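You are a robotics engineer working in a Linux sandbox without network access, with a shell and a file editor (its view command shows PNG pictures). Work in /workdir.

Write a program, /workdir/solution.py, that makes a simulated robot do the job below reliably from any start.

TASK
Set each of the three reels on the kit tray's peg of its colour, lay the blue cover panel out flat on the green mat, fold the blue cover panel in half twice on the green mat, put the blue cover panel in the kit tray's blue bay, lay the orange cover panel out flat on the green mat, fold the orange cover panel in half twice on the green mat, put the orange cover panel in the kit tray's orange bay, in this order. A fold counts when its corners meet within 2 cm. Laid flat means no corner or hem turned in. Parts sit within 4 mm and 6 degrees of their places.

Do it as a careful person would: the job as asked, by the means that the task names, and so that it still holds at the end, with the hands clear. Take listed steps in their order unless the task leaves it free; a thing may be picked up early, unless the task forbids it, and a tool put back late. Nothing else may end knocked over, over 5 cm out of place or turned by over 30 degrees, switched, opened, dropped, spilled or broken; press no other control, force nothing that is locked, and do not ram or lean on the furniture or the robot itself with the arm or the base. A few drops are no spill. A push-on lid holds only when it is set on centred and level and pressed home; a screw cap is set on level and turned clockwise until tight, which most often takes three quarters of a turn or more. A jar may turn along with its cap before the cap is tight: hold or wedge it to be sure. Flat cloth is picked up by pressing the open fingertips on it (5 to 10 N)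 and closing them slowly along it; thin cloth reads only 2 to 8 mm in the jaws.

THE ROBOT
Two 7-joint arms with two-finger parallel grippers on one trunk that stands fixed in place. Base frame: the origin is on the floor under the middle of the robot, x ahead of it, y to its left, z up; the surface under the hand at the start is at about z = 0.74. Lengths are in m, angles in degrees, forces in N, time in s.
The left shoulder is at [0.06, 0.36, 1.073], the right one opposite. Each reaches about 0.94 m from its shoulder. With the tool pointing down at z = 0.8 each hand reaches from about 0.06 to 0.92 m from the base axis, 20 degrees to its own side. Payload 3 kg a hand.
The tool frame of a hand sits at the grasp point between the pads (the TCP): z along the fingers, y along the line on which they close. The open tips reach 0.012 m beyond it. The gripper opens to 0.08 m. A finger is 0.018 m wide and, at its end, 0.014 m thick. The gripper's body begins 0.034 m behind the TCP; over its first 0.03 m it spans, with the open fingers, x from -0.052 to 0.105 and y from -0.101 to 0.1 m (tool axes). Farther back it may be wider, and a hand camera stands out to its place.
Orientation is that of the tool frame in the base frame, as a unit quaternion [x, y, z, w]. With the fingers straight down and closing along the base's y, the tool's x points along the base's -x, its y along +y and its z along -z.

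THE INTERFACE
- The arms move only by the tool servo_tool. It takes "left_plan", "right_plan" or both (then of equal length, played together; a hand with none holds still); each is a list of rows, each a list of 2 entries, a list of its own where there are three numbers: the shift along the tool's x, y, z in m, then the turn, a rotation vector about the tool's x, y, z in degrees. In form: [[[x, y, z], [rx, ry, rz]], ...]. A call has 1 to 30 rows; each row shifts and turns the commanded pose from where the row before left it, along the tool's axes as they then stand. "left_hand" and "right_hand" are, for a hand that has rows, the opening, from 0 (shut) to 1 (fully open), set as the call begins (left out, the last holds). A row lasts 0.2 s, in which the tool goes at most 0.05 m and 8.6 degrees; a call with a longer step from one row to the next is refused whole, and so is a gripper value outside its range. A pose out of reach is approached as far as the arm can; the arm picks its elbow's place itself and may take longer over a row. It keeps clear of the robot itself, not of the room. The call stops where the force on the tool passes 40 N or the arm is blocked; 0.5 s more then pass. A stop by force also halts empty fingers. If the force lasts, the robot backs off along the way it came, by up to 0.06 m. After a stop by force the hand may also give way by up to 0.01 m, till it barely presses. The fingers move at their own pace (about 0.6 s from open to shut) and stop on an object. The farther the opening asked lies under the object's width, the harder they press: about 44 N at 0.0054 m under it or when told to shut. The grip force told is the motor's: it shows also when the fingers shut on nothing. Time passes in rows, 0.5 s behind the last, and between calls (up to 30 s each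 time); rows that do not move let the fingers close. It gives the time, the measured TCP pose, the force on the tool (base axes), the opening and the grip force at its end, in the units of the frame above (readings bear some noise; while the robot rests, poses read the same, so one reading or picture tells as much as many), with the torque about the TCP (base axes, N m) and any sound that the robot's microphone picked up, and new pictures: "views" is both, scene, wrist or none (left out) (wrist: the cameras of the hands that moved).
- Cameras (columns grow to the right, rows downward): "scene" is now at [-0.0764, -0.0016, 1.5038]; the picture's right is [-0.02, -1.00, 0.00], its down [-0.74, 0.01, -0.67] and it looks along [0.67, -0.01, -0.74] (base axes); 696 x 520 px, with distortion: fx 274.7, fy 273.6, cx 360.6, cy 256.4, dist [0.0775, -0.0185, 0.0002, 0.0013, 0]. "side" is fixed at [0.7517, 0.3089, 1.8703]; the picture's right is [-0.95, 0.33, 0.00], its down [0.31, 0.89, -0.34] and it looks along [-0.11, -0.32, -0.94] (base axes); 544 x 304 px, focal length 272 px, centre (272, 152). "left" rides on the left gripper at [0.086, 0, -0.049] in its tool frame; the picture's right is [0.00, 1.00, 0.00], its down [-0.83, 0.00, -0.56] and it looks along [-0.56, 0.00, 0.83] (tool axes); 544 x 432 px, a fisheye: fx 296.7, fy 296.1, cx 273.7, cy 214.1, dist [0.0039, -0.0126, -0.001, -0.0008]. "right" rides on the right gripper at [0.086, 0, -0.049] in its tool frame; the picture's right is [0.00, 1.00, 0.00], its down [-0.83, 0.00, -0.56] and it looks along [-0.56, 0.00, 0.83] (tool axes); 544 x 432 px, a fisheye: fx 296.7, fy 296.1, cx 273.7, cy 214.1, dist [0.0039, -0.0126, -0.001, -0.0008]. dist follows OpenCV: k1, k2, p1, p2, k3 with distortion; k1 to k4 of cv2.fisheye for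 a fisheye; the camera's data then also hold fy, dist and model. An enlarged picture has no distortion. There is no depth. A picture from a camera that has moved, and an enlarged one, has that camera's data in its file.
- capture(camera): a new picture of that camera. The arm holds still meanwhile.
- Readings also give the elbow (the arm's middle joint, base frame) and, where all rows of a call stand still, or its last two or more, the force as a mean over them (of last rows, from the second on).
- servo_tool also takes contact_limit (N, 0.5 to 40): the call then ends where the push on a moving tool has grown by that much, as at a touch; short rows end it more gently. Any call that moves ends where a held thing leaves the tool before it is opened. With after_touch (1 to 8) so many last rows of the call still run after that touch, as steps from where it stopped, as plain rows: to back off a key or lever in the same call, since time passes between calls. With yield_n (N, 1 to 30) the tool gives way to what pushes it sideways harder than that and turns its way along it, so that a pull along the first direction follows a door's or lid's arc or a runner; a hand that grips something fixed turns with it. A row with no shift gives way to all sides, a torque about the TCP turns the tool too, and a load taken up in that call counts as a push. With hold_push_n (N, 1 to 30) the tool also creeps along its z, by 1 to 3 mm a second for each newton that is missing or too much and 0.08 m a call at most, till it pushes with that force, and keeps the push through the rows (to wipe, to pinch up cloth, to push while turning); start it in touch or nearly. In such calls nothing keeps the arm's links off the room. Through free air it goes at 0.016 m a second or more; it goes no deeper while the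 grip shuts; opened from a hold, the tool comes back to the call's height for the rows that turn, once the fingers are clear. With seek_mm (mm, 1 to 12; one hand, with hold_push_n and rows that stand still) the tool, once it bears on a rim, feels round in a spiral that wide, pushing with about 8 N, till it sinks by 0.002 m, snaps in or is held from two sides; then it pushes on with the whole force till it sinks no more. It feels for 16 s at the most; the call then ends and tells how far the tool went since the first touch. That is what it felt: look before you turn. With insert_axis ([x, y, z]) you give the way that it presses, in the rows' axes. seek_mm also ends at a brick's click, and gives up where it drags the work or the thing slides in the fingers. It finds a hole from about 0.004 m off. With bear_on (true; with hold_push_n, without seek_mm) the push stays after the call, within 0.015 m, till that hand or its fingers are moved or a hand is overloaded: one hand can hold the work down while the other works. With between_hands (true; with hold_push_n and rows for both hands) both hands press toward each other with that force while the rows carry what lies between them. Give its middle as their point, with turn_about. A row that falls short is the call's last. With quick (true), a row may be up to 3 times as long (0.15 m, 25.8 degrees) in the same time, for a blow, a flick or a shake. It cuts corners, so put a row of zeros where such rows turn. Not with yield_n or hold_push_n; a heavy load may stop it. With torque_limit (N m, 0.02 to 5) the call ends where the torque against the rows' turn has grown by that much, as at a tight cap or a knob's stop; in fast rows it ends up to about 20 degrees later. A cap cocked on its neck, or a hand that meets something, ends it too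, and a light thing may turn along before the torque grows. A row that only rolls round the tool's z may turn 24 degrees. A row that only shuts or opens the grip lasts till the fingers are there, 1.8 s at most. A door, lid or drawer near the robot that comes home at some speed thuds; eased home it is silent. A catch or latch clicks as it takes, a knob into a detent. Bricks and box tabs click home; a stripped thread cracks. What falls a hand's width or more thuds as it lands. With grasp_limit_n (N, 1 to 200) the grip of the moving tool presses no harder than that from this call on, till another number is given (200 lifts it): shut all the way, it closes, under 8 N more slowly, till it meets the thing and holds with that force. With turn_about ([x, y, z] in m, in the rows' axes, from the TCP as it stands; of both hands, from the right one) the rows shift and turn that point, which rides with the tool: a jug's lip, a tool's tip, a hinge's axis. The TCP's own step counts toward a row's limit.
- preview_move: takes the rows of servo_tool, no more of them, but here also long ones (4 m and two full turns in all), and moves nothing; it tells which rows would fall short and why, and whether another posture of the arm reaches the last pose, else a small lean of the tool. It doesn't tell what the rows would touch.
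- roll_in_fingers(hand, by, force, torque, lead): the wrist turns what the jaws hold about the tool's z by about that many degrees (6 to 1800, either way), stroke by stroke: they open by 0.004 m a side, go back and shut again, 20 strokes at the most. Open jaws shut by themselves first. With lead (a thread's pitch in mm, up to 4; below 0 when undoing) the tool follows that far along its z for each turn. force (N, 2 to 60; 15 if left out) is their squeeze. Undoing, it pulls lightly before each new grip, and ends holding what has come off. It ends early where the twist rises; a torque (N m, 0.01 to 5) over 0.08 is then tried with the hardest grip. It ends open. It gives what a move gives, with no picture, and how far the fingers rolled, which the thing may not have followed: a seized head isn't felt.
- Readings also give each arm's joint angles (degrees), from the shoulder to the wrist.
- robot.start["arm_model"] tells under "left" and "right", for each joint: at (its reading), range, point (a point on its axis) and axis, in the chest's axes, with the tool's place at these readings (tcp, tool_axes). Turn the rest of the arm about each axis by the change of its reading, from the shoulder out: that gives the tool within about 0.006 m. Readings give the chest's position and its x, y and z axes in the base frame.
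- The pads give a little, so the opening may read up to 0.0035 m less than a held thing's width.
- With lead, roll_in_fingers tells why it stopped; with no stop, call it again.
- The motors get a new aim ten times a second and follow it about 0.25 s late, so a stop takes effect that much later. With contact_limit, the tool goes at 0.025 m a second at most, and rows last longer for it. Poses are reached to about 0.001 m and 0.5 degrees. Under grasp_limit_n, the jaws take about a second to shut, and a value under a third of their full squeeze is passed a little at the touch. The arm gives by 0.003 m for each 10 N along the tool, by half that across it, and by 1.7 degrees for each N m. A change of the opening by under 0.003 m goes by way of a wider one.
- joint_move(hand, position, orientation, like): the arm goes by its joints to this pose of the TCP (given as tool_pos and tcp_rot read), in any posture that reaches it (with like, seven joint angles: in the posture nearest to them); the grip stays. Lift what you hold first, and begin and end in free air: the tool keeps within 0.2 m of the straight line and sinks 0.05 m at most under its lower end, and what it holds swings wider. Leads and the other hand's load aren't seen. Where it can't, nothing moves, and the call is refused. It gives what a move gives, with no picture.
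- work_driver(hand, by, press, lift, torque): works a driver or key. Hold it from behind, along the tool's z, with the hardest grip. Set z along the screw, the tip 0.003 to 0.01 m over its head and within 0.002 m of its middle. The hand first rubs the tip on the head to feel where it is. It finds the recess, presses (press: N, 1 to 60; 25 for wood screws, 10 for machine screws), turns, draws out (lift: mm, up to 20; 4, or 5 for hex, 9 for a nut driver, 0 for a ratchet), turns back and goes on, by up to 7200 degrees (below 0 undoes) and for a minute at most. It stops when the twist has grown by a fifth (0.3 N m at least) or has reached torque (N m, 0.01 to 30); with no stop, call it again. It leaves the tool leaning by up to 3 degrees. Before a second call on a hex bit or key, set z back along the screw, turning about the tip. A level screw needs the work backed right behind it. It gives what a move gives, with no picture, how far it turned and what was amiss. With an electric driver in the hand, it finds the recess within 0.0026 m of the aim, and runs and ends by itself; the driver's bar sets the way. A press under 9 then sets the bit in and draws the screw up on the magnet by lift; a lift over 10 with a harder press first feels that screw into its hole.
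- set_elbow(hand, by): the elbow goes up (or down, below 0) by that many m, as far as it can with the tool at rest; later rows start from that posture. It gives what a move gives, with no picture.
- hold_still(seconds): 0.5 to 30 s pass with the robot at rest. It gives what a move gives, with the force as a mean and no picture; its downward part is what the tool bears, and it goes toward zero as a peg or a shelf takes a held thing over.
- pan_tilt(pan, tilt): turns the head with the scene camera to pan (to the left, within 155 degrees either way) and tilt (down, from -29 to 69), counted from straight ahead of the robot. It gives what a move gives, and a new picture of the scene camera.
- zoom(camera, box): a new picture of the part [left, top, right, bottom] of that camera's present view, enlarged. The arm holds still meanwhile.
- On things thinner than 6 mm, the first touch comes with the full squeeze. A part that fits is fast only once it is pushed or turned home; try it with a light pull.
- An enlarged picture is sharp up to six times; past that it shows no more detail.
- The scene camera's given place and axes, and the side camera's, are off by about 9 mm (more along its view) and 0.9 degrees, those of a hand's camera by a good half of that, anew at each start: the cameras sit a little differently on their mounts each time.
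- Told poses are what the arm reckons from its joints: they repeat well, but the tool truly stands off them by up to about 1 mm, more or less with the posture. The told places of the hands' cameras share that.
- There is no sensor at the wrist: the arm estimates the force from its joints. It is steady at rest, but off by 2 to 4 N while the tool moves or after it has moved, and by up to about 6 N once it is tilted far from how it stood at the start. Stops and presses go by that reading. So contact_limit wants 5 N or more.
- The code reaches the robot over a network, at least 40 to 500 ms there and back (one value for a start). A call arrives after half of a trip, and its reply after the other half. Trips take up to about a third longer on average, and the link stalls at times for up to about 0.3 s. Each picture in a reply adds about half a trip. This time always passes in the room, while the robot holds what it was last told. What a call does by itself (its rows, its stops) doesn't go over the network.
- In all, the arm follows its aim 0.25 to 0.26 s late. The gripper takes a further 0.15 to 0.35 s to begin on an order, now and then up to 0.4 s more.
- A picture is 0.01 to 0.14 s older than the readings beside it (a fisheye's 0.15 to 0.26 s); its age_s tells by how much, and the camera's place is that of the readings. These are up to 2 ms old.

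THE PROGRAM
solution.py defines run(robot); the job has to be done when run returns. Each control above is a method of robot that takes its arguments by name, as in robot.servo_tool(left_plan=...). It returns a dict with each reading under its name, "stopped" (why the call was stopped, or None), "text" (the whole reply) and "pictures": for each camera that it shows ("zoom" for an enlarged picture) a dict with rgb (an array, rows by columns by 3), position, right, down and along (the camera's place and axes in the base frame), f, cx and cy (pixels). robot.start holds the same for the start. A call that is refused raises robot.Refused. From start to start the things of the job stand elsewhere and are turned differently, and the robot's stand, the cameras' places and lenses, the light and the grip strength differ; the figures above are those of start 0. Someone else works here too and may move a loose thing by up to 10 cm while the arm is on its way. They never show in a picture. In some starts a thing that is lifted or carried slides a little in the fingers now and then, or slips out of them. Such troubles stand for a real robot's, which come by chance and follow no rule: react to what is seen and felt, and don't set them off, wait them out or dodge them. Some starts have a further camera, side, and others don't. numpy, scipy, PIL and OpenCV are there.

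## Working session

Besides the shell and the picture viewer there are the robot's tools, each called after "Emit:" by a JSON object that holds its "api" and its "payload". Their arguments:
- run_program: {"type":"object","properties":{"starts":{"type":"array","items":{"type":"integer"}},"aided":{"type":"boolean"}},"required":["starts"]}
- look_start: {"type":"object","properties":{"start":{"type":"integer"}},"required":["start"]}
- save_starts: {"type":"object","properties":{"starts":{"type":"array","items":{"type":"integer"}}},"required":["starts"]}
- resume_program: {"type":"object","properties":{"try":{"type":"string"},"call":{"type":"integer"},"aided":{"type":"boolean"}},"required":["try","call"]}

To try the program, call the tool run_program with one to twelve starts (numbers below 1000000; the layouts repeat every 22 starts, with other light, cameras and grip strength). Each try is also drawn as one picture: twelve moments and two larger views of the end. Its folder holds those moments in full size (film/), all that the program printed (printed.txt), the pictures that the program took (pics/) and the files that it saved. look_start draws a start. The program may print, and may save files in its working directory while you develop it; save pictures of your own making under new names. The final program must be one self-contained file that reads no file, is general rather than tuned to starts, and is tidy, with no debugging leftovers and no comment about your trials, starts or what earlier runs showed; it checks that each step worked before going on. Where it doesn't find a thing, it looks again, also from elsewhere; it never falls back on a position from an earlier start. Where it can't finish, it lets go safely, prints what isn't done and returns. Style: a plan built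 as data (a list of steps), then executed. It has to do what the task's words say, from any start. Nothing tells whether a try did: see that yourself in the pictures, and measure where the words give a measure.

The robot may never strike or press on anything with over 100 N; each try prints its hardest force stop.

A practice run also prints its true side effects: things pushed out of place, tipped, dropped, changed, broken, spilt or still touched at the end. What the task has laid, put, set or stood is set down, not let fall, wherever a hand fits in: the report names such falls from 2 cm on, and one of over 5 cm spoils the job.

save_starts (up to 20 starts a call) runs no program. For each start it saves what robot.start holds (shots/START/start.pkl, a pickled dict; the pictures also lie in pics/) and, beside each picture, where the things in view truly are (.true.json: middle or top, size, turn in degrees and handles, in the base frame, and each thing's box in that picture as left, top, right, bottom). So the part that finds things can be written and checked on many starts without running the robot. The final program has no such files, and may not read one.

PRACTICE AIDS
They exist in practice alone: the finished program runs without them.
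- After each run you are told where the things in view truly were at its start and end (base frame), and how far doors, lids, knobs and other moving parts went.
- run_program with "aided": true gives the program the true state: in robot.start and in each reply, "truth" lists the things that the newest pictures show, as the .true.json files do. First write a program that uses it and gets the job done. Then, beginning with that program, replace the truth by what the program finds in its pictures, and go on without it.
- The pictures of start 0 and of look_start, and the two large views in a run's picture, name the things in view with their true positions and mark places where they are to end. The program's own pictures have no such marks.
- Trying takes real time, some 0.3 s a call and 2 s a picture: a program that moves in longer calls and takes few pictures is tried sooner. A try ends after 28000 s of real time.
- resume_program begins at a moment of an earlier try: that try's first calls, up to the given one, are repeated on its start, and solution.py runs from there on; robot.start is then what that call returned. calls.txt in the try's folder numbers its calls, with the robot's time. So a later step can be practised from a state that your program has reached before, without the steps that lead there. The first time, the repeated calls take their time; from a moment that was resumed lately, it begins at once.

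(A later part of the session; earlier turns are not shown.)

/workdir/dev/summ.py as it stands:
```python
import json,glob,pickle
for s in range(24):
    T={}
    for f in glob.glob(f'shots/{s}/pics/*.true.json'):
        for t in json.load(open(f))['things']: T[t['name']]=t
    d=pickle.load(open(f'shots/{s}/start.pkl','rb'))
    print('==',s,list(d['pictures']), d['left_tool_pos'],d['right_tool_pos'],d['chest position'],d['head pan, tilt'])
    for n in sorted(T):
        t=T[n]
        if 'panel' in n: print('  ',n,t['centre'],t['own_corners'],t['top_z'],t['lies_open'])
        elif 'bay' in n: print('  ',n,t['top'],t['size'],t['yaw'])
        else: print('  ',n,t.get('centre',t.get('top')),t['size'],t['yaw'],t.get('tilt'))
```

View /workdir/dev/s.png

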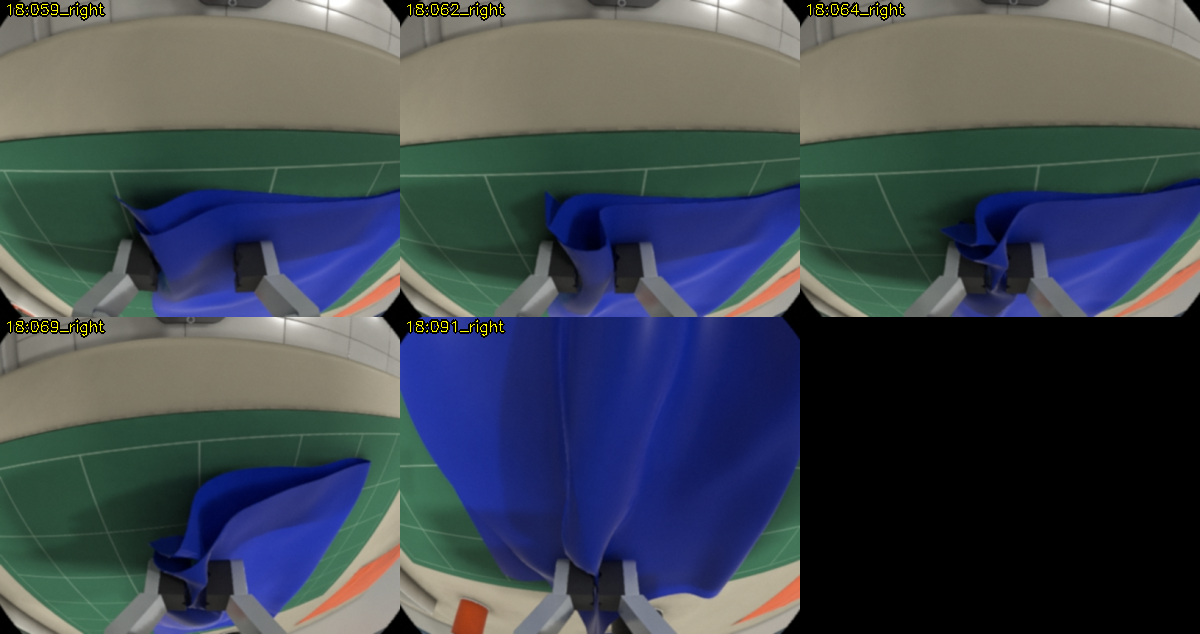

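```bash
cd /workdir; cat dev/lib0.py; echo ------; cat dev/e4.py; echo -----; cat dev/e3.py
```

```text
import math, time, pickle
import numpy as np, cv2
from scipy.spatial.transform import Rotation as Rot
DOWN = Rot.from_quat([0, 1, 0, 0])
def rot(q):
    return Rot.from_euler('z', q[3], degrees=True) * DOWN * Rot.from_euler('y', q[4], degrees=True) * Rot.from_euler('x', q[5], degrees=True)
def P(xy, z, yaw=0, pitch=0, roll=0): return np.array([xy[0], xy[1], z, yaw, pitch, roll], float)
class Bot:
    def __init__(s, robot):
        s.r = robot; s.last = dict(robot.start); s.n = 0; s.t0=time.time()
    def upd(s, rep):
        s.last.update(rep); s.n += 1; return rep
    def q(s, h):
        R = Rot.from_quat(s.last[h + '_tcp_rot'])
        M = R.as_matrix(); y = M[:,1]
        yaw = np.degrees(np.arctan2(-y[0], y[1]))
        e = (DOWN.inv() * Rot.from_euler('z', -yaw, degrees=True) * R).as_euler('YXZ', degrees=True)
        if h == 'left' and yaw > 120: yaw -= 360
        if h == 'right' and yaw < -120: yaw += 360
        return np.array([*s.last[h + '_tool_pos'], yaw, e[0], e[1]])
    def show(s, tag='', hands=('left','right')):
        L = s.last
        print(f"[{s.n}] {tag} t={L['time_s']} wall={time.time()-s.t0:.0f} {(L.get('stopped') or '')[:90]}", *[f"| {h[0]} {np.round(s.q(h)[:3],4).tolist()} F={L[h+'_ft_force']} w={L[h+'_gripper_width']}" for h in hands], flush=True)
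    def truth(s, key='panel'):
        for t in s.last.get('truth', []):
            if key in t['name']:
                C = np.array(t['own_corners']); D = np.linalg.norm(C[:,None]-C[None],axis=2)
                print('   TRUE', t['name'][:6], t['centre'], t['own_corners'], 'top', t['top_z'], 'open', t['lies_open'], 'd(mm)', [int(1000*D[i,j]) for i,j in ((0,1),(1,2),(2,3),(3,0),(0,2),(1,3))])
    def move(s, left=None, right=None, step=0.045, turn=8.0, tail=0, **kw):
        ways = {h: [s.q(h)] + [np.array(x, float) for x in w] for h, w in (('left', left), ('right', right)) if w is not None}
        rows = {h: [] for h in ways}
        cur = {h: (w[0][:3], Rot.from_quat(s.last[h + '_tcp_rot'])) for h, w in ways.items()}
        for k in range(1, len(next(iter(ways.values())))):
            n = 1
            for w in ways.values():
                d = w[k] - w[k-1]
                n = max(n, math.ceil(np.linalg.norm(d[:3]) / step - 1e-6), math.ceil(np.linalg.norm(d[3:]) / turn - 1e-6))
            for h, w in ways.items():
                for i in range(1, n + 1):
                    q = w[k-1] + (w[k] - w[k-1]) * i / n; p, R = cur[h]; R2 = rot(q)
                    rows[h].append([R.inv().apply(q[:3] - p).tolist(), np.degrees((R.inv() * R2).as_rotvec()).tolist()]); cur[h] = (q[:3], R2)
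        for h in rows: rows[h] += [[[0,0,0],[0,0,0]]] * tail
        N = len(next(iter(rows.values())))
        for i in range(0, N, 30):
            rep = s.upd(s.r.servo_tool(**{h + '_plan': r[i:i+30] for h, r in rows.items()}, **kw))
            if rep['stopped']: print('STOP', rep['stopped']); break
        for h, w in ways.items():
            if np.linalg.norm(s.q(h)[:2] - w[-1][:2]) > 0.008 and not rep['stopped']:
                print('SHORT', h, np.round(s.q(h),3), np.round(w[-1],3), [l for l in rep['text'].split('\n') if not l.startswith(('left_','right_','chest','head','time'))]); raise SystemExit
        return rep
    def rel(s, hands, d, **kw):
        d = np.r_[d, np.zeros(6-len(d))]
        return s.move(**{h: [s.q(h) + d] for h in hands}, **kw)
    def still(s, hands, n=1, **kw):
        return s.upd(s.r.servo_tool(**{h + '_plan': [[[0,0,0],[0,0,0]]] * n for h in hands}, **kw))
    def cap(s, cam):
        return s.upd(s.r.capture(camera=cam))['pictures'][cam]
    def zoom(s, cam, box):
        return s.upd(s.r.zoom(camera=cam, box=box))['pictures']['zoom']
def T(b, name):
    for t in b.last['truth']:
        if t['name'] == name: return t
def snap(b, tag, box=None, key='panel'):
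    p = b.cap('scene') if box is None else b.zoom('scene', box)
    print('--', tag, 't', b.last['time_s'], 'call', b.n); b.truth(key); return p
def press(b, hands, n=5, force=6):
    return b.still(hands, n, hold_push_n=force)
BOTH=['left','right']
def unit(v): return np.asarray(v,float)/np.linalg.norm(v)
def ang(v): return np.degrees(np.arctan2(v[1],v[0]))
def box_of(pic, xy, half=0.25):
    pts=np.array([[xy[0]+a*half,xy[1]+c*half,0.742] for a in (-1,1) for c in (-1,1)])-pic['position']
    u=pic['cx']+pic['f']*(pts@pic['right'])/(pts@pic['along']); v=pic['cy']+pic['f']*(pts@pic['down'])/(pts@pic['along'])
    return [int(u.min()),int(v.min()),int(u.max()),int(v.max())]
def pinch(b, poses, w=0.05, force=7):
    H=list(poses)
    up=lambda q,z: np.r_[q[:2],z,q[3:]]
    b.move(**{h:[up(q,q[2]+0.05),up(q,q[2]+0.012)] for h,q in poses.items()}, **{h+'_hand':w/0.08 for h in H})
    b.move(**{h:[up(q,q[2]+0.0005)] for h,q in poses.items()}, step=0.008)
    press(b,H,3,force)
    b.still(H,1,hold_push_n=force,**{h+'_hand':0.0 for h in H})
    if min(b.last[h+'_grasp_force'] for h in H)<25: b.still(H,2,**{h+'_hand':0.0 for h in H})
    b.show('pinch',H)
def park(b, mat):
    b.move(left=[np.r_[b.q('left')[:2],0.88,b.q('left')[3:]],P([mat[0]+0.05,mat[1]+0.33],1.0,-90)], right=[np.r_[b.q('right')[:2],0.88,b.q('right')[3:]],P([mat[0]+0.05,mat[1]-0.3],1.0,90)])
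VAR = {0.6659: 0, 0.6409: 1, 0.5927: 2, 0.5776: 3, 0.5211: 4, 0.5643: 5, 0.5245: 6, 0.6151: 7}
def variant(robot): return VAR.get(robot.start['left_tool_pos'][0],0)
def pinch(b, poses, w=0.06, force=8, stages=(0.66,0.33,0), pic=False):
    H=list(poses)
    up=lambda q,z: np.r_[q[:2],z,q[3:]]
    b.move(**{h:[up(q,q[2]+0.05),up(q,q[2]+0.015)] for h,q in poses.items()}, **{h+'_hand':w/0.08 for h in H})
    b.move(**{h:[up(q,q[2]+0.001)] for h,q in poses.items()}, step=0.008)
    press(b,H,4,force)
    for f in stages: b.still(H,1,hold_push_n=force,**{h+'_hand':f*w/0.08 for h in H})
    if min(b.last[h+'_grasp_force'] for h in H)<25: b.still(H,2,**{h+'_hand':0.0 for h in H})
    b.show('pinch',H)
def corners(b,name='blue cover panel'): return np.array(T(b,name)['own_corners'])[:,:2]
def drag(b,h,p,yaw,d,dyaw=0,z=0.754,force=5,speed=0.1):
    b.move(**{h:[P(p,0.83,yaw),P(p,z+0.015,yaw)],h+'_hand':1.0})
    b.move(**{h:[P(p,z,yaw)]}, step=0.008)
    press(b,[h],3,force)
    b.rel([h],[d[0],d[1],0,dyaw], step=speed*0.2, hold_push_n=force); b.show('drag',[h])
    b.rel([h],[0,0,0.06])
def fold1(b,mat,st,PT=8):
    C=corners(b); N=(C[0]+C[1])/2; F=(C[2]+C[3])/2; e=unit(F-N); a=ang(e)
    L=F-0.018*e; R=N+0.018*e; d=np.linalg.norm(L-R)/2
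    b.move(left=[P(L+[0.03,0.1],0.87,a-180,-PT)],right=[P(R-[0.03,0.1],0.87,a,-PT)])
    pinch(b,dict(left=P(L,0.756,a-180,-PT),right=P(R,0.756,a,-PT)),w=0.055,stages=st)
    way=[(0,0.80),(0,0.915),(-0.10,0.92),(-0.06,0.885),(0.06,0.77),(0.075,0.76)]
    b.move(left=[P(mat+[d,y],z,-180,-PT) for y,z in way],right=[P(mat+[-d,y],z,0,-PT) for y,z in way],step=0.025); b.show('laid')
    b.still(BOTH,1,left_hand=0.3,right_hand=0.3)
    b.rel(BOTH,[0,0.04,0.005],step=0.015)
    b.rel(BOTH,[0,0,0.04])
    park(b,mat)
def pinch(b, poses, w=0.055, force=6, stage=0.009, verbose=True):
    H=list(poses)
    up=lambda q,z: np.r_[q[:2],z,q[3:]]
    b.move(**{h:[up(q,q[2]+0.05),up(q,q[2]+0.015)] for h,q in poses.items()}, **{h+'_hand':w/0.08 for h in H})
    b.move(**{h:[up(q,q[2]+0.001)] for h,q in poses.items()}, step=0.008)
    log=[]
    def settle():
        for i in range(3):
            r=press(b,H,3,force)
            if not r['stopped']: return
            log.append('P!')
    settle(); t0=b.last['time_s']
    for x in np.linspace(w,0,int(round(w/stage))+1)[1:]:
        r=b.still(H,1,hold_push_n=force,**{h+'_hand':x/0.08 for h in H})
        log.append('/'.join(f"{r[h+'_gripper_width']*1000:.0f}:{r[h+'_ft_force'][2]:.0f}" for h in H)+('!' if r['stopped'] else ''))
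        if r['stopped'] and x>0: settle()
    b.still(H,2,**{h+'_hand':0.0 for h in H})
    print('PINCH',' '.join(log),'| w',[b.last[h+'_gripper_width'] for h in H],'g',[b.last[h+'_grasp_force'] for h in H],'z',[round(b.q(h)[2],4) for h in H],f"dt {b.last['time_s']-t0:.0f} call {b.n}",flush=True)
def fold2(b,mat,PT=10,w=0.06,pics=True,force=7):
    C=corners(b); A=(C[0]+C[1])/2; B=(C[2]+C[3])/2; M=(A+B)/2; u=unit(B-A); n=np.array([-u[1],u[0]]); a=ang(u)
    R=M+0.018*n; L=M+0.150*n; d=np.linalg.norm(L-R)/2; c=(L+R)/2
    b.move(left=[P(L+[0,0.04],0.87,a-90,-PT)],right=[P(R-[0,0.04],0.87,a+90,-PT)])
    pinch(b,dict(left=P(L,0.758,a-90,-PT),right=P(R,0.758,a+90,-PT)),w=w,force=force)
    if pics: b.cap('left'); b.cap('right')
    way=[(0,0.80),(0,0.885),(-0.08,0.89),(-0.05,0.86),(0.05,0.772),(0.065,0.762)]
    mv=lambda way: b.move(left=[P(c+[x,d],z,-90,-PT) for x,z in way],right=[P(c+[x,-d],z,90,-PT) for x,z in way],step=0.025)
    mv(way[:2])
    if pics: b.cap('left'); b.cap('right'); b.truth('blue cover')
    mv(way[2:]); b.show('laid')
    b.still(BOTH,1,left_hand=0.3,right_hand=0.3)
    b.rel(BOTH,[0.04,0,0.005],step=0.015)
    b.rel(BOTH,[0,0,0.04])
    park(b,mat)
def scoop(b,h,edge,n,yaw,depth=0.045,gap=0.008,thick=0.002,force=6,stage=0.008,z=0.756,pitch=0,pics=(),share=1.0):
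    """edge: point on the edge, n: inward unit normal; the inner finger stays put"""
    H=[h]; w=depth+gap; inner=edge+n*depth
    sgn=np.sign(rot(P([0,0],0,yaw)).as_matrix()[:2,1]@n)
    def q(x,zz):
        roll=np.degrees(np.arctan2(thick,x+0.010))
        return P(inner-n*x/2-n*(1-share)*(w-x)/2,zz,yaw,pitch,-sgn*roll)
    b.move(**{h:[q(w,z+0.05),q(w,z+0.015)],h+'_hand':w/0.08})
    b.move(**{h:[q(w,z+0.001)]},step=0.008)
    press(b,H,4,force); log=[]; t0=b.last['time_s']
    for i,x in enumerate(np.linspace(w,0,int(round(w/stage))+1)[1:]):
        r=b.move(**{h:[q(max(x,0.0),b.q(h)[2])],h+'_hand':x/0.08},hold_push_n=force,tail=1)
        log.append(f"{r[h+'_gripper_width']*1000:.0f}:{r[h+'_ft_force'][2]:.0f}:{b.q(h)[2]*1000-750:.1f}"+('!' if r['stopped'] else ''))
        if r['stopped'] and x>0: press(b,H,3,force)
        if i in pics: b.cap(h)
    b.still(H,2,**{h+'_hand':0.0})
    print('SCOOP',' '.join(log),'| w',b.last[h+'_gripper_width'],f"dt {b.last['time_s']-t0:.0f} call {b.n}",flush=True)
------
def run(robot):
    V=variant(robot); print('variant',V)
    b = Bot(robot); mat=np.array(T(b,'green mat')['top'][:2]); BOX=box_of(robot.start['pictures']['scene'],mat)
    O=np.array(T(b,'orange cover panel')['centre'][:2]); C=corners(b)
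    st=(0.66,0.33,0) if V%2==0 else (0,)
    speed,force=[(0.025,5),(0.04,5),(0.025,8),(0.06,7)][V]
    b.move(right=[P([0.45,-0.2],0.95,90)])
    drag(b,'left',O+[0.04,0.10],-45,[0.09,0.06])
    a=ang(C[2]-C[1])
    drag(b,'left',(C[2]+C[3])/2-[0.03,0],a,[0.085,0],-a,speed=0.06)
    b.move(left=[P([0.5,0.35],0.95,-90)])
    b.cap('left'); C=corners(b); a=ang(C[2]-C[1]); p=(C[1]+C[2])/2+[0,0.02]
    drag(b,'right',p,90+a,mat+[0,-0.15]-p,-a,z=0.7555,force=force,speed=speed)
    park(b,mat)
    snap(b,'laid',BOX,'blue cover')
    fold1(b,mat,st)
    snap(b,'fold1',BOX,'blue cover')
-----
def run(robot):
    b = Bot(robot); mat=np.array([0.49,-0.085]); b.still(BOTH,1); BOX=box_of(b.cap('scene'),mat,0.2); H=['right']
    b.move(right=[P([0.40,-0.2],0.87,0)])
    scoop(b,'right',np.array([0.385,-0.167]),np.array([0,1.]),0,pics=(2,4,5))
    b.rel(H,[0,0,0.03],step=0.015); b.show('lift',H); b.cap('right'); b.truth('blue cover')
    b.rel(H,[0,-0.04,-0.027],step=0.015); b.still(H,1,right_hand=0.3); b.rel(H,[0,0,0.04])
    pinch(b,dict(right=P([0.58,-0.10],0.757,0)),w=0.07,force=15)
    b.rel(H,[0,0,0.02],step=0.015); b.show('lift',H); b.cap('right'); b.truth('blue cover')
```

```bash
cd /workdir; cat dev/cam.py; cat dev/last.sh; cat dev/sheet.py; ls runs; python3 dev/summ.py | head -60
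```

```text
import numpy as np, cv2, json
def project(pic, P):
    P = np.asarray(P, float)
    d = P - pic['position']
    x, y, z = d @ np.asarray(pic['right']), d @ np.asarray(pic['down']), d @ np.asarray(pic['along'])
    k = pic.get('dist')
    if pic.get('model') == 'fisheye':
        r = np.hypot(x, y) + 1e-12; t = np.arctan2(r, z); t2 = t * t
        s = t * (1 + t2 * (k[0] + t2 * (k[1] + t2 * (k[2] + t2 * k[3])))) / r
        a, b = x * s, y * s; ok = t < 1.15
    else:
        ok = z > 1e-3; z = np.where(ok, z, 1.0); a, b = x / z, y / z
        if k is not None:
            r2 = a * a + b * b; g = 1 + r2 * (k[0] + r2 * (k[1] + r2 * k[4])); ok &= r2 < 3
            a, b = a * g + 2 * k[2] * a * b + k[3] * (r2 + 2 * a * a), b * g + k[2] * (r2 + 2 * b * b) + 2 * k[3] * a * b
    uv = np.stack([pic['cx'] + pic['f'] * a, pic['cy'] + pic.get('fy', pic['f']) * b], -1)
    return np.where(ok[..., None], uv, -1e4)
def ortho(pic, x0, x1, y0, y1, z=0.742, res=0.002):
    xs = np.arange(x1, x0, -res); ys = np.arange(y1, y0, -res)
    X, Y = np.meshgrid(xs, ys, indexing='ij')
    uv = project(pic, np.stack([X, Y, np.full_like(X, z)], -1)).astype(np.float32)
    return cv2.remap(pic['rgb'], uv[..., 0], uv[..., 1], cv2.INTER_LINEAR)
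def load(f):
    p = json.load(open(f[:-4] + '.json')); p = {k: (np.array(v) if isinstance(v, list) else v) for k, v in p.items()}
    p['rgb'] = cv2.imread(f)[..., ::-1].copy(); return p
def grid(im, x1, y1, res, step=0.1):
    im = im.copy()
    for x in np.arange(-1, 2, step):
        r = int(round((x1 - x) / res))
        if 0 <= r < im.shape[0]: im[r, ::4] = 255; cv2.putText(im, f'{x:.2f}', (0, r), 0, 0.35, (255, 255, 0), 1)
    for y in np.arange(-1, 2, step):
        c = int(round((y1 - y) / res))
        if 0 <= c < im.shape[1]: im[::4, c] = 255; cv2.putText(im, f'{y:.2f}', (c, 10), 0, 0.35, (255, 255, 0), 1)
    return im
#!/bin/bash
# contact sheet of the newest run call's own pictures: cols width [pattern] [run]
N=$(ls runs | sort | tail -1 | cut -c1-3); [ -n "$4" ] && N=$4
python3 dev/sheet.py dev/s.png ${1:-3} ${2:-400} $(ls -v runs/${N}_*/pics/*${3}*.png | grep -v /000_); date
import sys,cv2,numpy as np,glob
# usage: sheet.py out cols width files...
out,cols,W=sys.argv[1],int(sys.argv[2]),int(sys.argv[3])
ims=[]
for f in sys.argv[4:]:
    im=cv2.imread(f); h,w=im.shape[:2]
    im=cv2.resize(im,(W,int(h*W/w)),interpolation=cv2.INTER_AREA)
    t=f.split('/')[1].split('start')[-1]+':'+f.split('/')[-1][:-4]
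    cv2.putText(im,t,(4,14),0,0.5,(0,0,0),3);cv2.putText(im,t,(4,14),0,0.5,(0,255,255),1)
    ims.append(im)
rows=[]
for i in range(0,len(ims),cols):
    r=ims[i:i+cols]; H=max(x.shape[0] for x in r)
    r=[np.pad(x,((0,H-x.shape[0]),(0,0),(0,0))) for x in r]+[np.zeros((H,W,3),np.uint8)]*(cols-len(r))
    rows.append(np.hstack(r))
cv2.imwrite(out,np.vstack(rows))
003_start0
004_start18
005_start18
006_start18
007_start18
008_start18
009_start18
010_start18
010_start6
011_start6
013_start18
013_start40
013_start62
013_start84
014_start18
014_start40
014_start62
014_start84
015_start84
016_start18
017_start18
== 0 ['scene', 'right', 'left', 'side'] [0.4726, 0.2471, 1.012] [0.5727, -0.165, 1.0132] [0.0, -0.0, 1.0727] [-1.1, 47.7]
   blue cover panel [0.517, 0.331, 0.74] [[0.384, 0.517, 0.737], [0.377, 0.177, 0.711], [0.642, 0.15, 0.742], [0.664, 0.491, 0.741]] 0.743 1.0
   blue thread reel [0.888, -0.082, 0.765] [0.036, 0.036, 0.05] -56.0 0
   elastic reel [0.875, 0.017, 0.757] [0.05, 0.05, 0.034] 139.0 0
   green mat [0.59, 0.015, 0.742] [0.39, 0.32] -90.0 None
   kit tray [0.657, -0.388, 0.775] [0.236, 0.412, 0.07] 120.0 0
   kit tray's blue bay [0.757, -0.331, 0.744] [0.23, 0.175] 120.0
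   kit tray's orange bay [0.557, -0.446, 0.744] [0.23, 0.175] 120.0
   orange cover panel [0.797, 0.333, 0.741] [[0.959, 0.171, 0.74], [0.925, 0.51, 0.74], [0.644, 0.49, 0.743], [0.678, 0.152, 0.742]] 0.744 1.0
   orange thread reel [0.601, -0.057, 0.767] [0.036, 0.036, 0.05] 143.0 0
== 1 ['scene', 'right', 'left', 'side'] [0.5902, 0.1264, 1.061] [0.6196, -0.2891, 1.0523] [-0.0, -0.0, 1.0731] [-7.9, 53.8]
   blue cover panel [0.36, 0.196, 0.739] [[0.226, 0.366, 0.705], [0.232, 0.026, 0.718], [0.503, 0.03, 0.742], [0.488, 0.371, 0.742]] 0.743 1.0
   blue thread reel [0.779, -0.116, 0.765] [0.036, 0.036, 0.05] -84.0 0
   elastic reel [0.687, -0.154, 0.757] [0.05, 0.05, 0.034] 28.0 0
   green mat [0.44, -0.135, 0.742] [0.39, 0.32] -90.0 None
   kit tray [0.573, -0.367, 0.777] [0.236, 0.412, 0.07] -100.0 1
   kit tray's blue bay [0.459, -0.348, 0.746] [0.23, 0.175] -100.0
   kit tray's orange bay [0.687, -0.386, 0.745] [0.23, 0.175] -100.0
   orange cover panel [0.593, 0.208, 0.741] [[0.777, 0.072, 0.74], [0.693, 0.402, 0.74], [0.418, 0.341, 0.743], [0.502, 0.011, 0.742]] 0.745 1.0
   orange thread reel [0.483, 0.008, 0.767] [0.036, 0.036, 0.05] 112.0 0
== 2 ['scene', 'right', 'left', 'side'] [0.4973, 0.2731, 1.0678] [0.6323, -0.1452, 1.0813] [0.0, 0.0002, 1.073] [3.3, 53.6]
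   blue cover panel [0.36, 0.404, 0.739] [[0.219, 0.562, 0.695], [0.236, 0.224, 0.735], [0.516, 0.25, 0.744], [0.473, 0.589, 0.741]] 0.744 1.0
   blue thread reel [0.518, 0.053, 0.767] [0.036, 0.036, 0.05] -137.0 0
   elastic reel [0.524, -0.054, 0.759] [0.05, 0.05, 0.034] 80.0 0
   green mat [0.44, 0.065, 0.742] [0.39, 0.32] -90.0 None
   kit tray [0.556, -0.322, 0.775] [0.236, 0.412, 0.07] 68.0 0
   kit tray's blue bay [0.663, -0.365, 0.744] [0.23, 0.175] 68.0
   kit tray's orange bay [0.449, -0.279, 0.744] [0.23, 0.175] 68.0
   orange cover panel [0.611, 0.384, 0.741] [[0.788, 0.239, 0.74], [0.721, 0.573, 0.74], [0.443, 0.525, 0.742], [0.511, 0.191, 0.742]] 0.745 1.0
   orange thread reel [0.707, -0.012, 0.765] [0.036, 0.036, 0.05] -157.0 0
== 3 ['scene', 'right', 'left', 'side'] [0.604, 0.2949, 1.0158] [0.5363, -0.1377, 1.0137] [-0.0001, 0.0, 1.073] [0.1, 50.6]
   blue cover panel [0.46, 0.274, 0.739] [[0.326, 0.45, 0.714], [0.33, 0.109, 0.714], [0.597, 0.103, 0.742], [0.594, 0.445, 0.742]] 0.744 1.0
   blue thread reel [0.723, 0.074, 0.765] [0.036, 0.036, 0.05] 174.0 0
   elastic reel [0.781, -0.124, 0.757] [0.05, 0.05, 0.034] 43.0 0
   green mat [0.54, -0.035, 0.742] [0.39, 0.32] -90.0 None
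   kit tray [0.55, -0.21, 0.777] [0.236, 0.412, 0.07] -4.0 0
   kit tray's blue bay [0.542, -0.325, 0.746] [0.23, 0.175] -4.0
   kit tray's orange bay [0.557, -0.094, 0.746] [0.23, 0.175] -4.0
   orange cover panel [0.687, 0.26, 0.741] [[0.863, 0.114, 0.74], [0.798, 0.449, 0.74], [0.52, 0.402, 0.743], [0.585, 0.068, 0.742]] 0.745 1.0
   orange thread reel [0.819, -0.009, 0.765] [0.036, 0.036, 0.05] -60.0 0
== 4 ['scene', 'right', 'left', 'side'] [0.4666, 0.2626, 1.0678] [0.509, -0.1446, 1.0497] [-0.0001, -0.0002, 1.0731] [-0.9, 52.1]
   blue cover panel [0.405, 0.334, 0.739] [[0.269, 0.498, 0.696], [0.283, 0.159, 0.721], [0.555, 0.174, 0.742], [0.525, 0.514, 0.742]] 0.744 0.99
   blue thread reel [0.846, 0.064, 0.765] [0.036, 0.036, 0.05] -121.0 0
   elastic reel [0.831, -0.036, 0.757] [0.05, 0.05, 0.034] 49.0 0
   green mat [0.49, 0.015, 0.742] [0.39, 0.32] -90.0 None
   kit tray [0.611, -0.382, 0.775] [0.236, 0.412, 0.07] 113.0 0
   kit tray's blue bay [0.717, -0.337, 0.744] [0.23, 0.175] 113.0
   kit tray's orange bay [0.504, -0.427, 0.744] [0.23, 0.175] 113.0
   orange cover panel [0.693, 0.365, 0.741] [[0.784, 0.154, 0.74], [0.878, 0.482, 0.74], [0.609, 0.567, 0.741], [0.516, 0.24, 0.741]] 0.743 1.0
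   orange thread reel [0.543, -0.133, 0.767] [0.036, 0.036, 0.05] -99.0 0
== 5 ['scene', 'right', 'left', 'side'] [0.6206, 0.2235, 0.9932] [0.5905, -0.3152, 1.0772] [0.0, 0.0001, 1.073] [-4.4, 50.8]
   blue cover panel [0.472, 0.314, 0.74] [[0.322, 0.482, 0.723], [0.337, 0.142, 0.737], [0.618, 0.15, 0.744], [0.598, 0.491, 0.741]] 0.744 1.0
   blue thread reel [0.811, -0.141, 0.765] [0.036, 0.036, 0.05] -64.0 0
   elastic reel [0.573, -0.107, 0.759] [0.05, 0.05, 0.034] 40.0 0
   green mat [0.54, -0.035, 0.742] [0.39, 0.32] -90.0 None
   kit tray [0.591, -0.384, 0.775] [0.236, 0.412, 0.07] 96.0 0
   kit tray's blue bay [0.706, -0.372, 0.744] [0.23, 0.175] 96.0
   kit tray's orange bay [0.476, -0.396, 0.744] [0.23, 0.175] 96.0
   orange cover panel [0.741, 0.312, 0.741] [[0.843, 0.107, 0.74], [0.92, 0.439, 0.74], [0.647, 0.51, 0.741], [0.57, 0.178, 0.741]] 0.743 1.0
   orange thread reel [0.84, -0.034, 0.765] [0.036, 0.036, 0.05] -39.0 0Traceback (most recent call last):
  File "/workdir/dev/summ.py", line 11, in <module>
    elif 'bay' in n: print('  ',n,t['top'],t['size'],t['yaw'])
                     ~~~~~^^^^^^^^^^^^^^^^^^^^^^^^^^^^^^^^^^^^
BrokenPipeError: [Errno 32] Broken pipe
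```

View /workdir/start0/pics/000_scene.png

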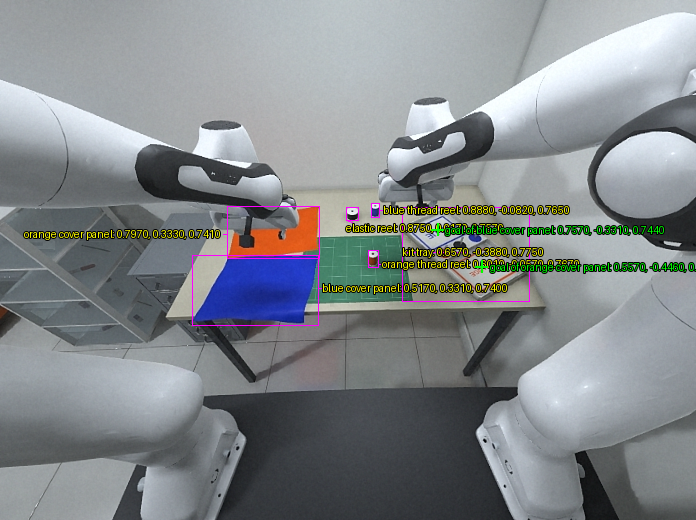

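View /workdir/dev/s.png

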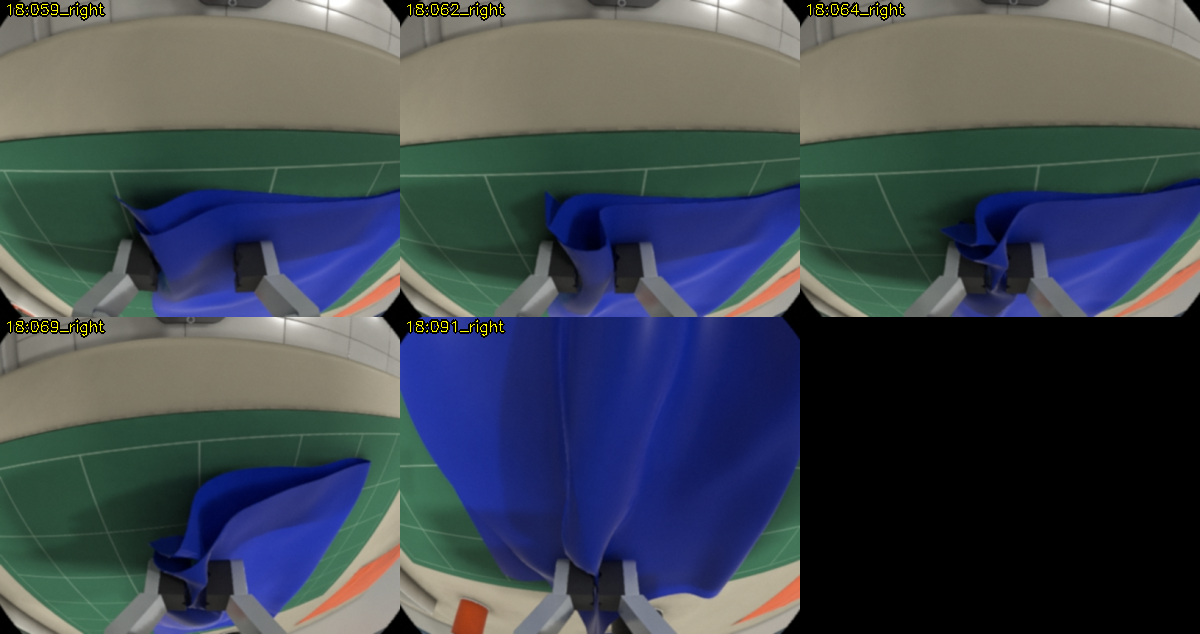

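```bash
cd /workdir; cat shots/18/pics/000_scene.true.json | head -c 5000; echo; ls shots/18 shots/18/pics; cat runs/017_start18/printed.txt
```

```text
{"time_s": 0.0, "things": [{"name": "kit tray", "centre": [0.573, -0.461, 0.775], "size": [0.236, 0.412, 0.07], "yaw": 93.0, "tilt": 0, "foot_top_z": [0.74, 0.81], "box": [404, 131, 538, 248]}, {"name": "orange thread reel", "centre": [0.721, -0.237, 0.765], "size": [0.036, 0.036, 0.05], "yaw": -95.0, "tilt": 0, "foot_top_z": [0.74, 0.79], "box": [374, 147, 387, 168]}, {"name": "blue thread reel", "centre": [0.789, -0.08, 0.765], "size": [0.036, 0.036, 0.05], "yaw": 156.0, "tilt": 0, "foot_top_z": [0.74, 0.79], "box": [322, 139, 334, 160]}, {"name": "elastic reel", "centre": [0.707, -0.064, 0.757], "size": [0.05, 0.05, 0.034], "yaw": -94.0, "tilt": 0, "foot_top_z": [0.74, 0.774], "box": [318, 160, 335, 180]}, {"name": "blue cover panel", "centre": [0.401, 0.231, 0.738], "corners": [[0.547, 0.068, 0.742], [0.524, 0.409, 0.741], [0.272, 0.398, 0.693], [0.281, 0.058, 0.713]], "top_z": 0.744, "own_corners": [[0.272, 0.398, 0.693], [0.281, 0.058, 0.713], [0.547, 0.068, 0.742], [0.524, 0.409, 0.741]], "lies_open": 0.98, "box": [153, 218, 303, 339]}, {"name": "green mat", "top": [0.49, -0.085, 0.742], "size": [0.39, 0.32], "yaw": -90.0}, {"name": "kit tray's blue bay", "top": [0.688, -0.454, 0.744], "size": [0.23, 0.175], "yaw": 93.0}, {"name": "orange cover panel", "centre": [0.664, 0.266, 0.741], "corners": [[0.827, 0.413, 0.74], [0.548, 0.452, 0.741], [0.51, 0.113, 0.743], [0.789, 0.074, 0.74]], "top_z": 0.744, "own_corners": [[0.789, 0.074, 0.74], [0.827, 0.413, 0.74], [0.548, 0.452, 0.741], [0.51, 0.113, 0.743]], "lies_open": 1.0, "box": [143, 160, 282, 239]}, {"name": "kit tray's orange bay", "top": [0.458, -0.467, 0.744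], "size": [0.23, 0.175], "yaw": 93.0}]}
shots/18:
pics
start.pkl

shots/18/pics:
000_left.json
000_left.png
000_left.true.json
000_right.json
000_right.png
000_right.true.json
000_scene.json
000_scene.png
000_scene.true.json
000_side.json
000_side.png
000_side.true.json
SCOOP 46:4:5.4 38:7:5.9 33:2:5.7 14:6:5.6 15:6:6.0 9:7:6.3 8:8:7.6 | w 0.0084 dt 10 call 17
[18] lift t=89.8 wall=52  | r [0.3852, -0.1218, 0.7859] F=[0.8, 0.5, -0.2] w=0.0084
   TRUE blue c [0.493, -0.082, 0.752] [[0.361, -0.136, 0.776], [0.367, -0.132, 0.769], [0.618, -0.175, 0.742], [0.618, -0.168, 0.742]] top 0.792 open 0.46 d(mm) [10, 256, 6, 261, 262, 255]
PINCH 61:11 53:18 43:1! 35:14 27:14 17:14 9:14 2:15 | w [0.0019] g [17.6] z [np.float64(0.7557)] dt 16 call 35
[36] lift t=114.7 wall=165  | r [0.5808, -0.1005, 0.7697] F=[0.7, -0.2, 0.0] w=0.0019
   TRUE blue c [0.49, -0.101, 0.748] [[0.361, -0.188, 0.743], [0.373, -0.197, 0.746], [0.641, -0.129, 0.748], [0.626, -0.164, 0.742]] top 0.792 open 0.47 d(mm) [15, 276, 38, 266, 286, 255]
```

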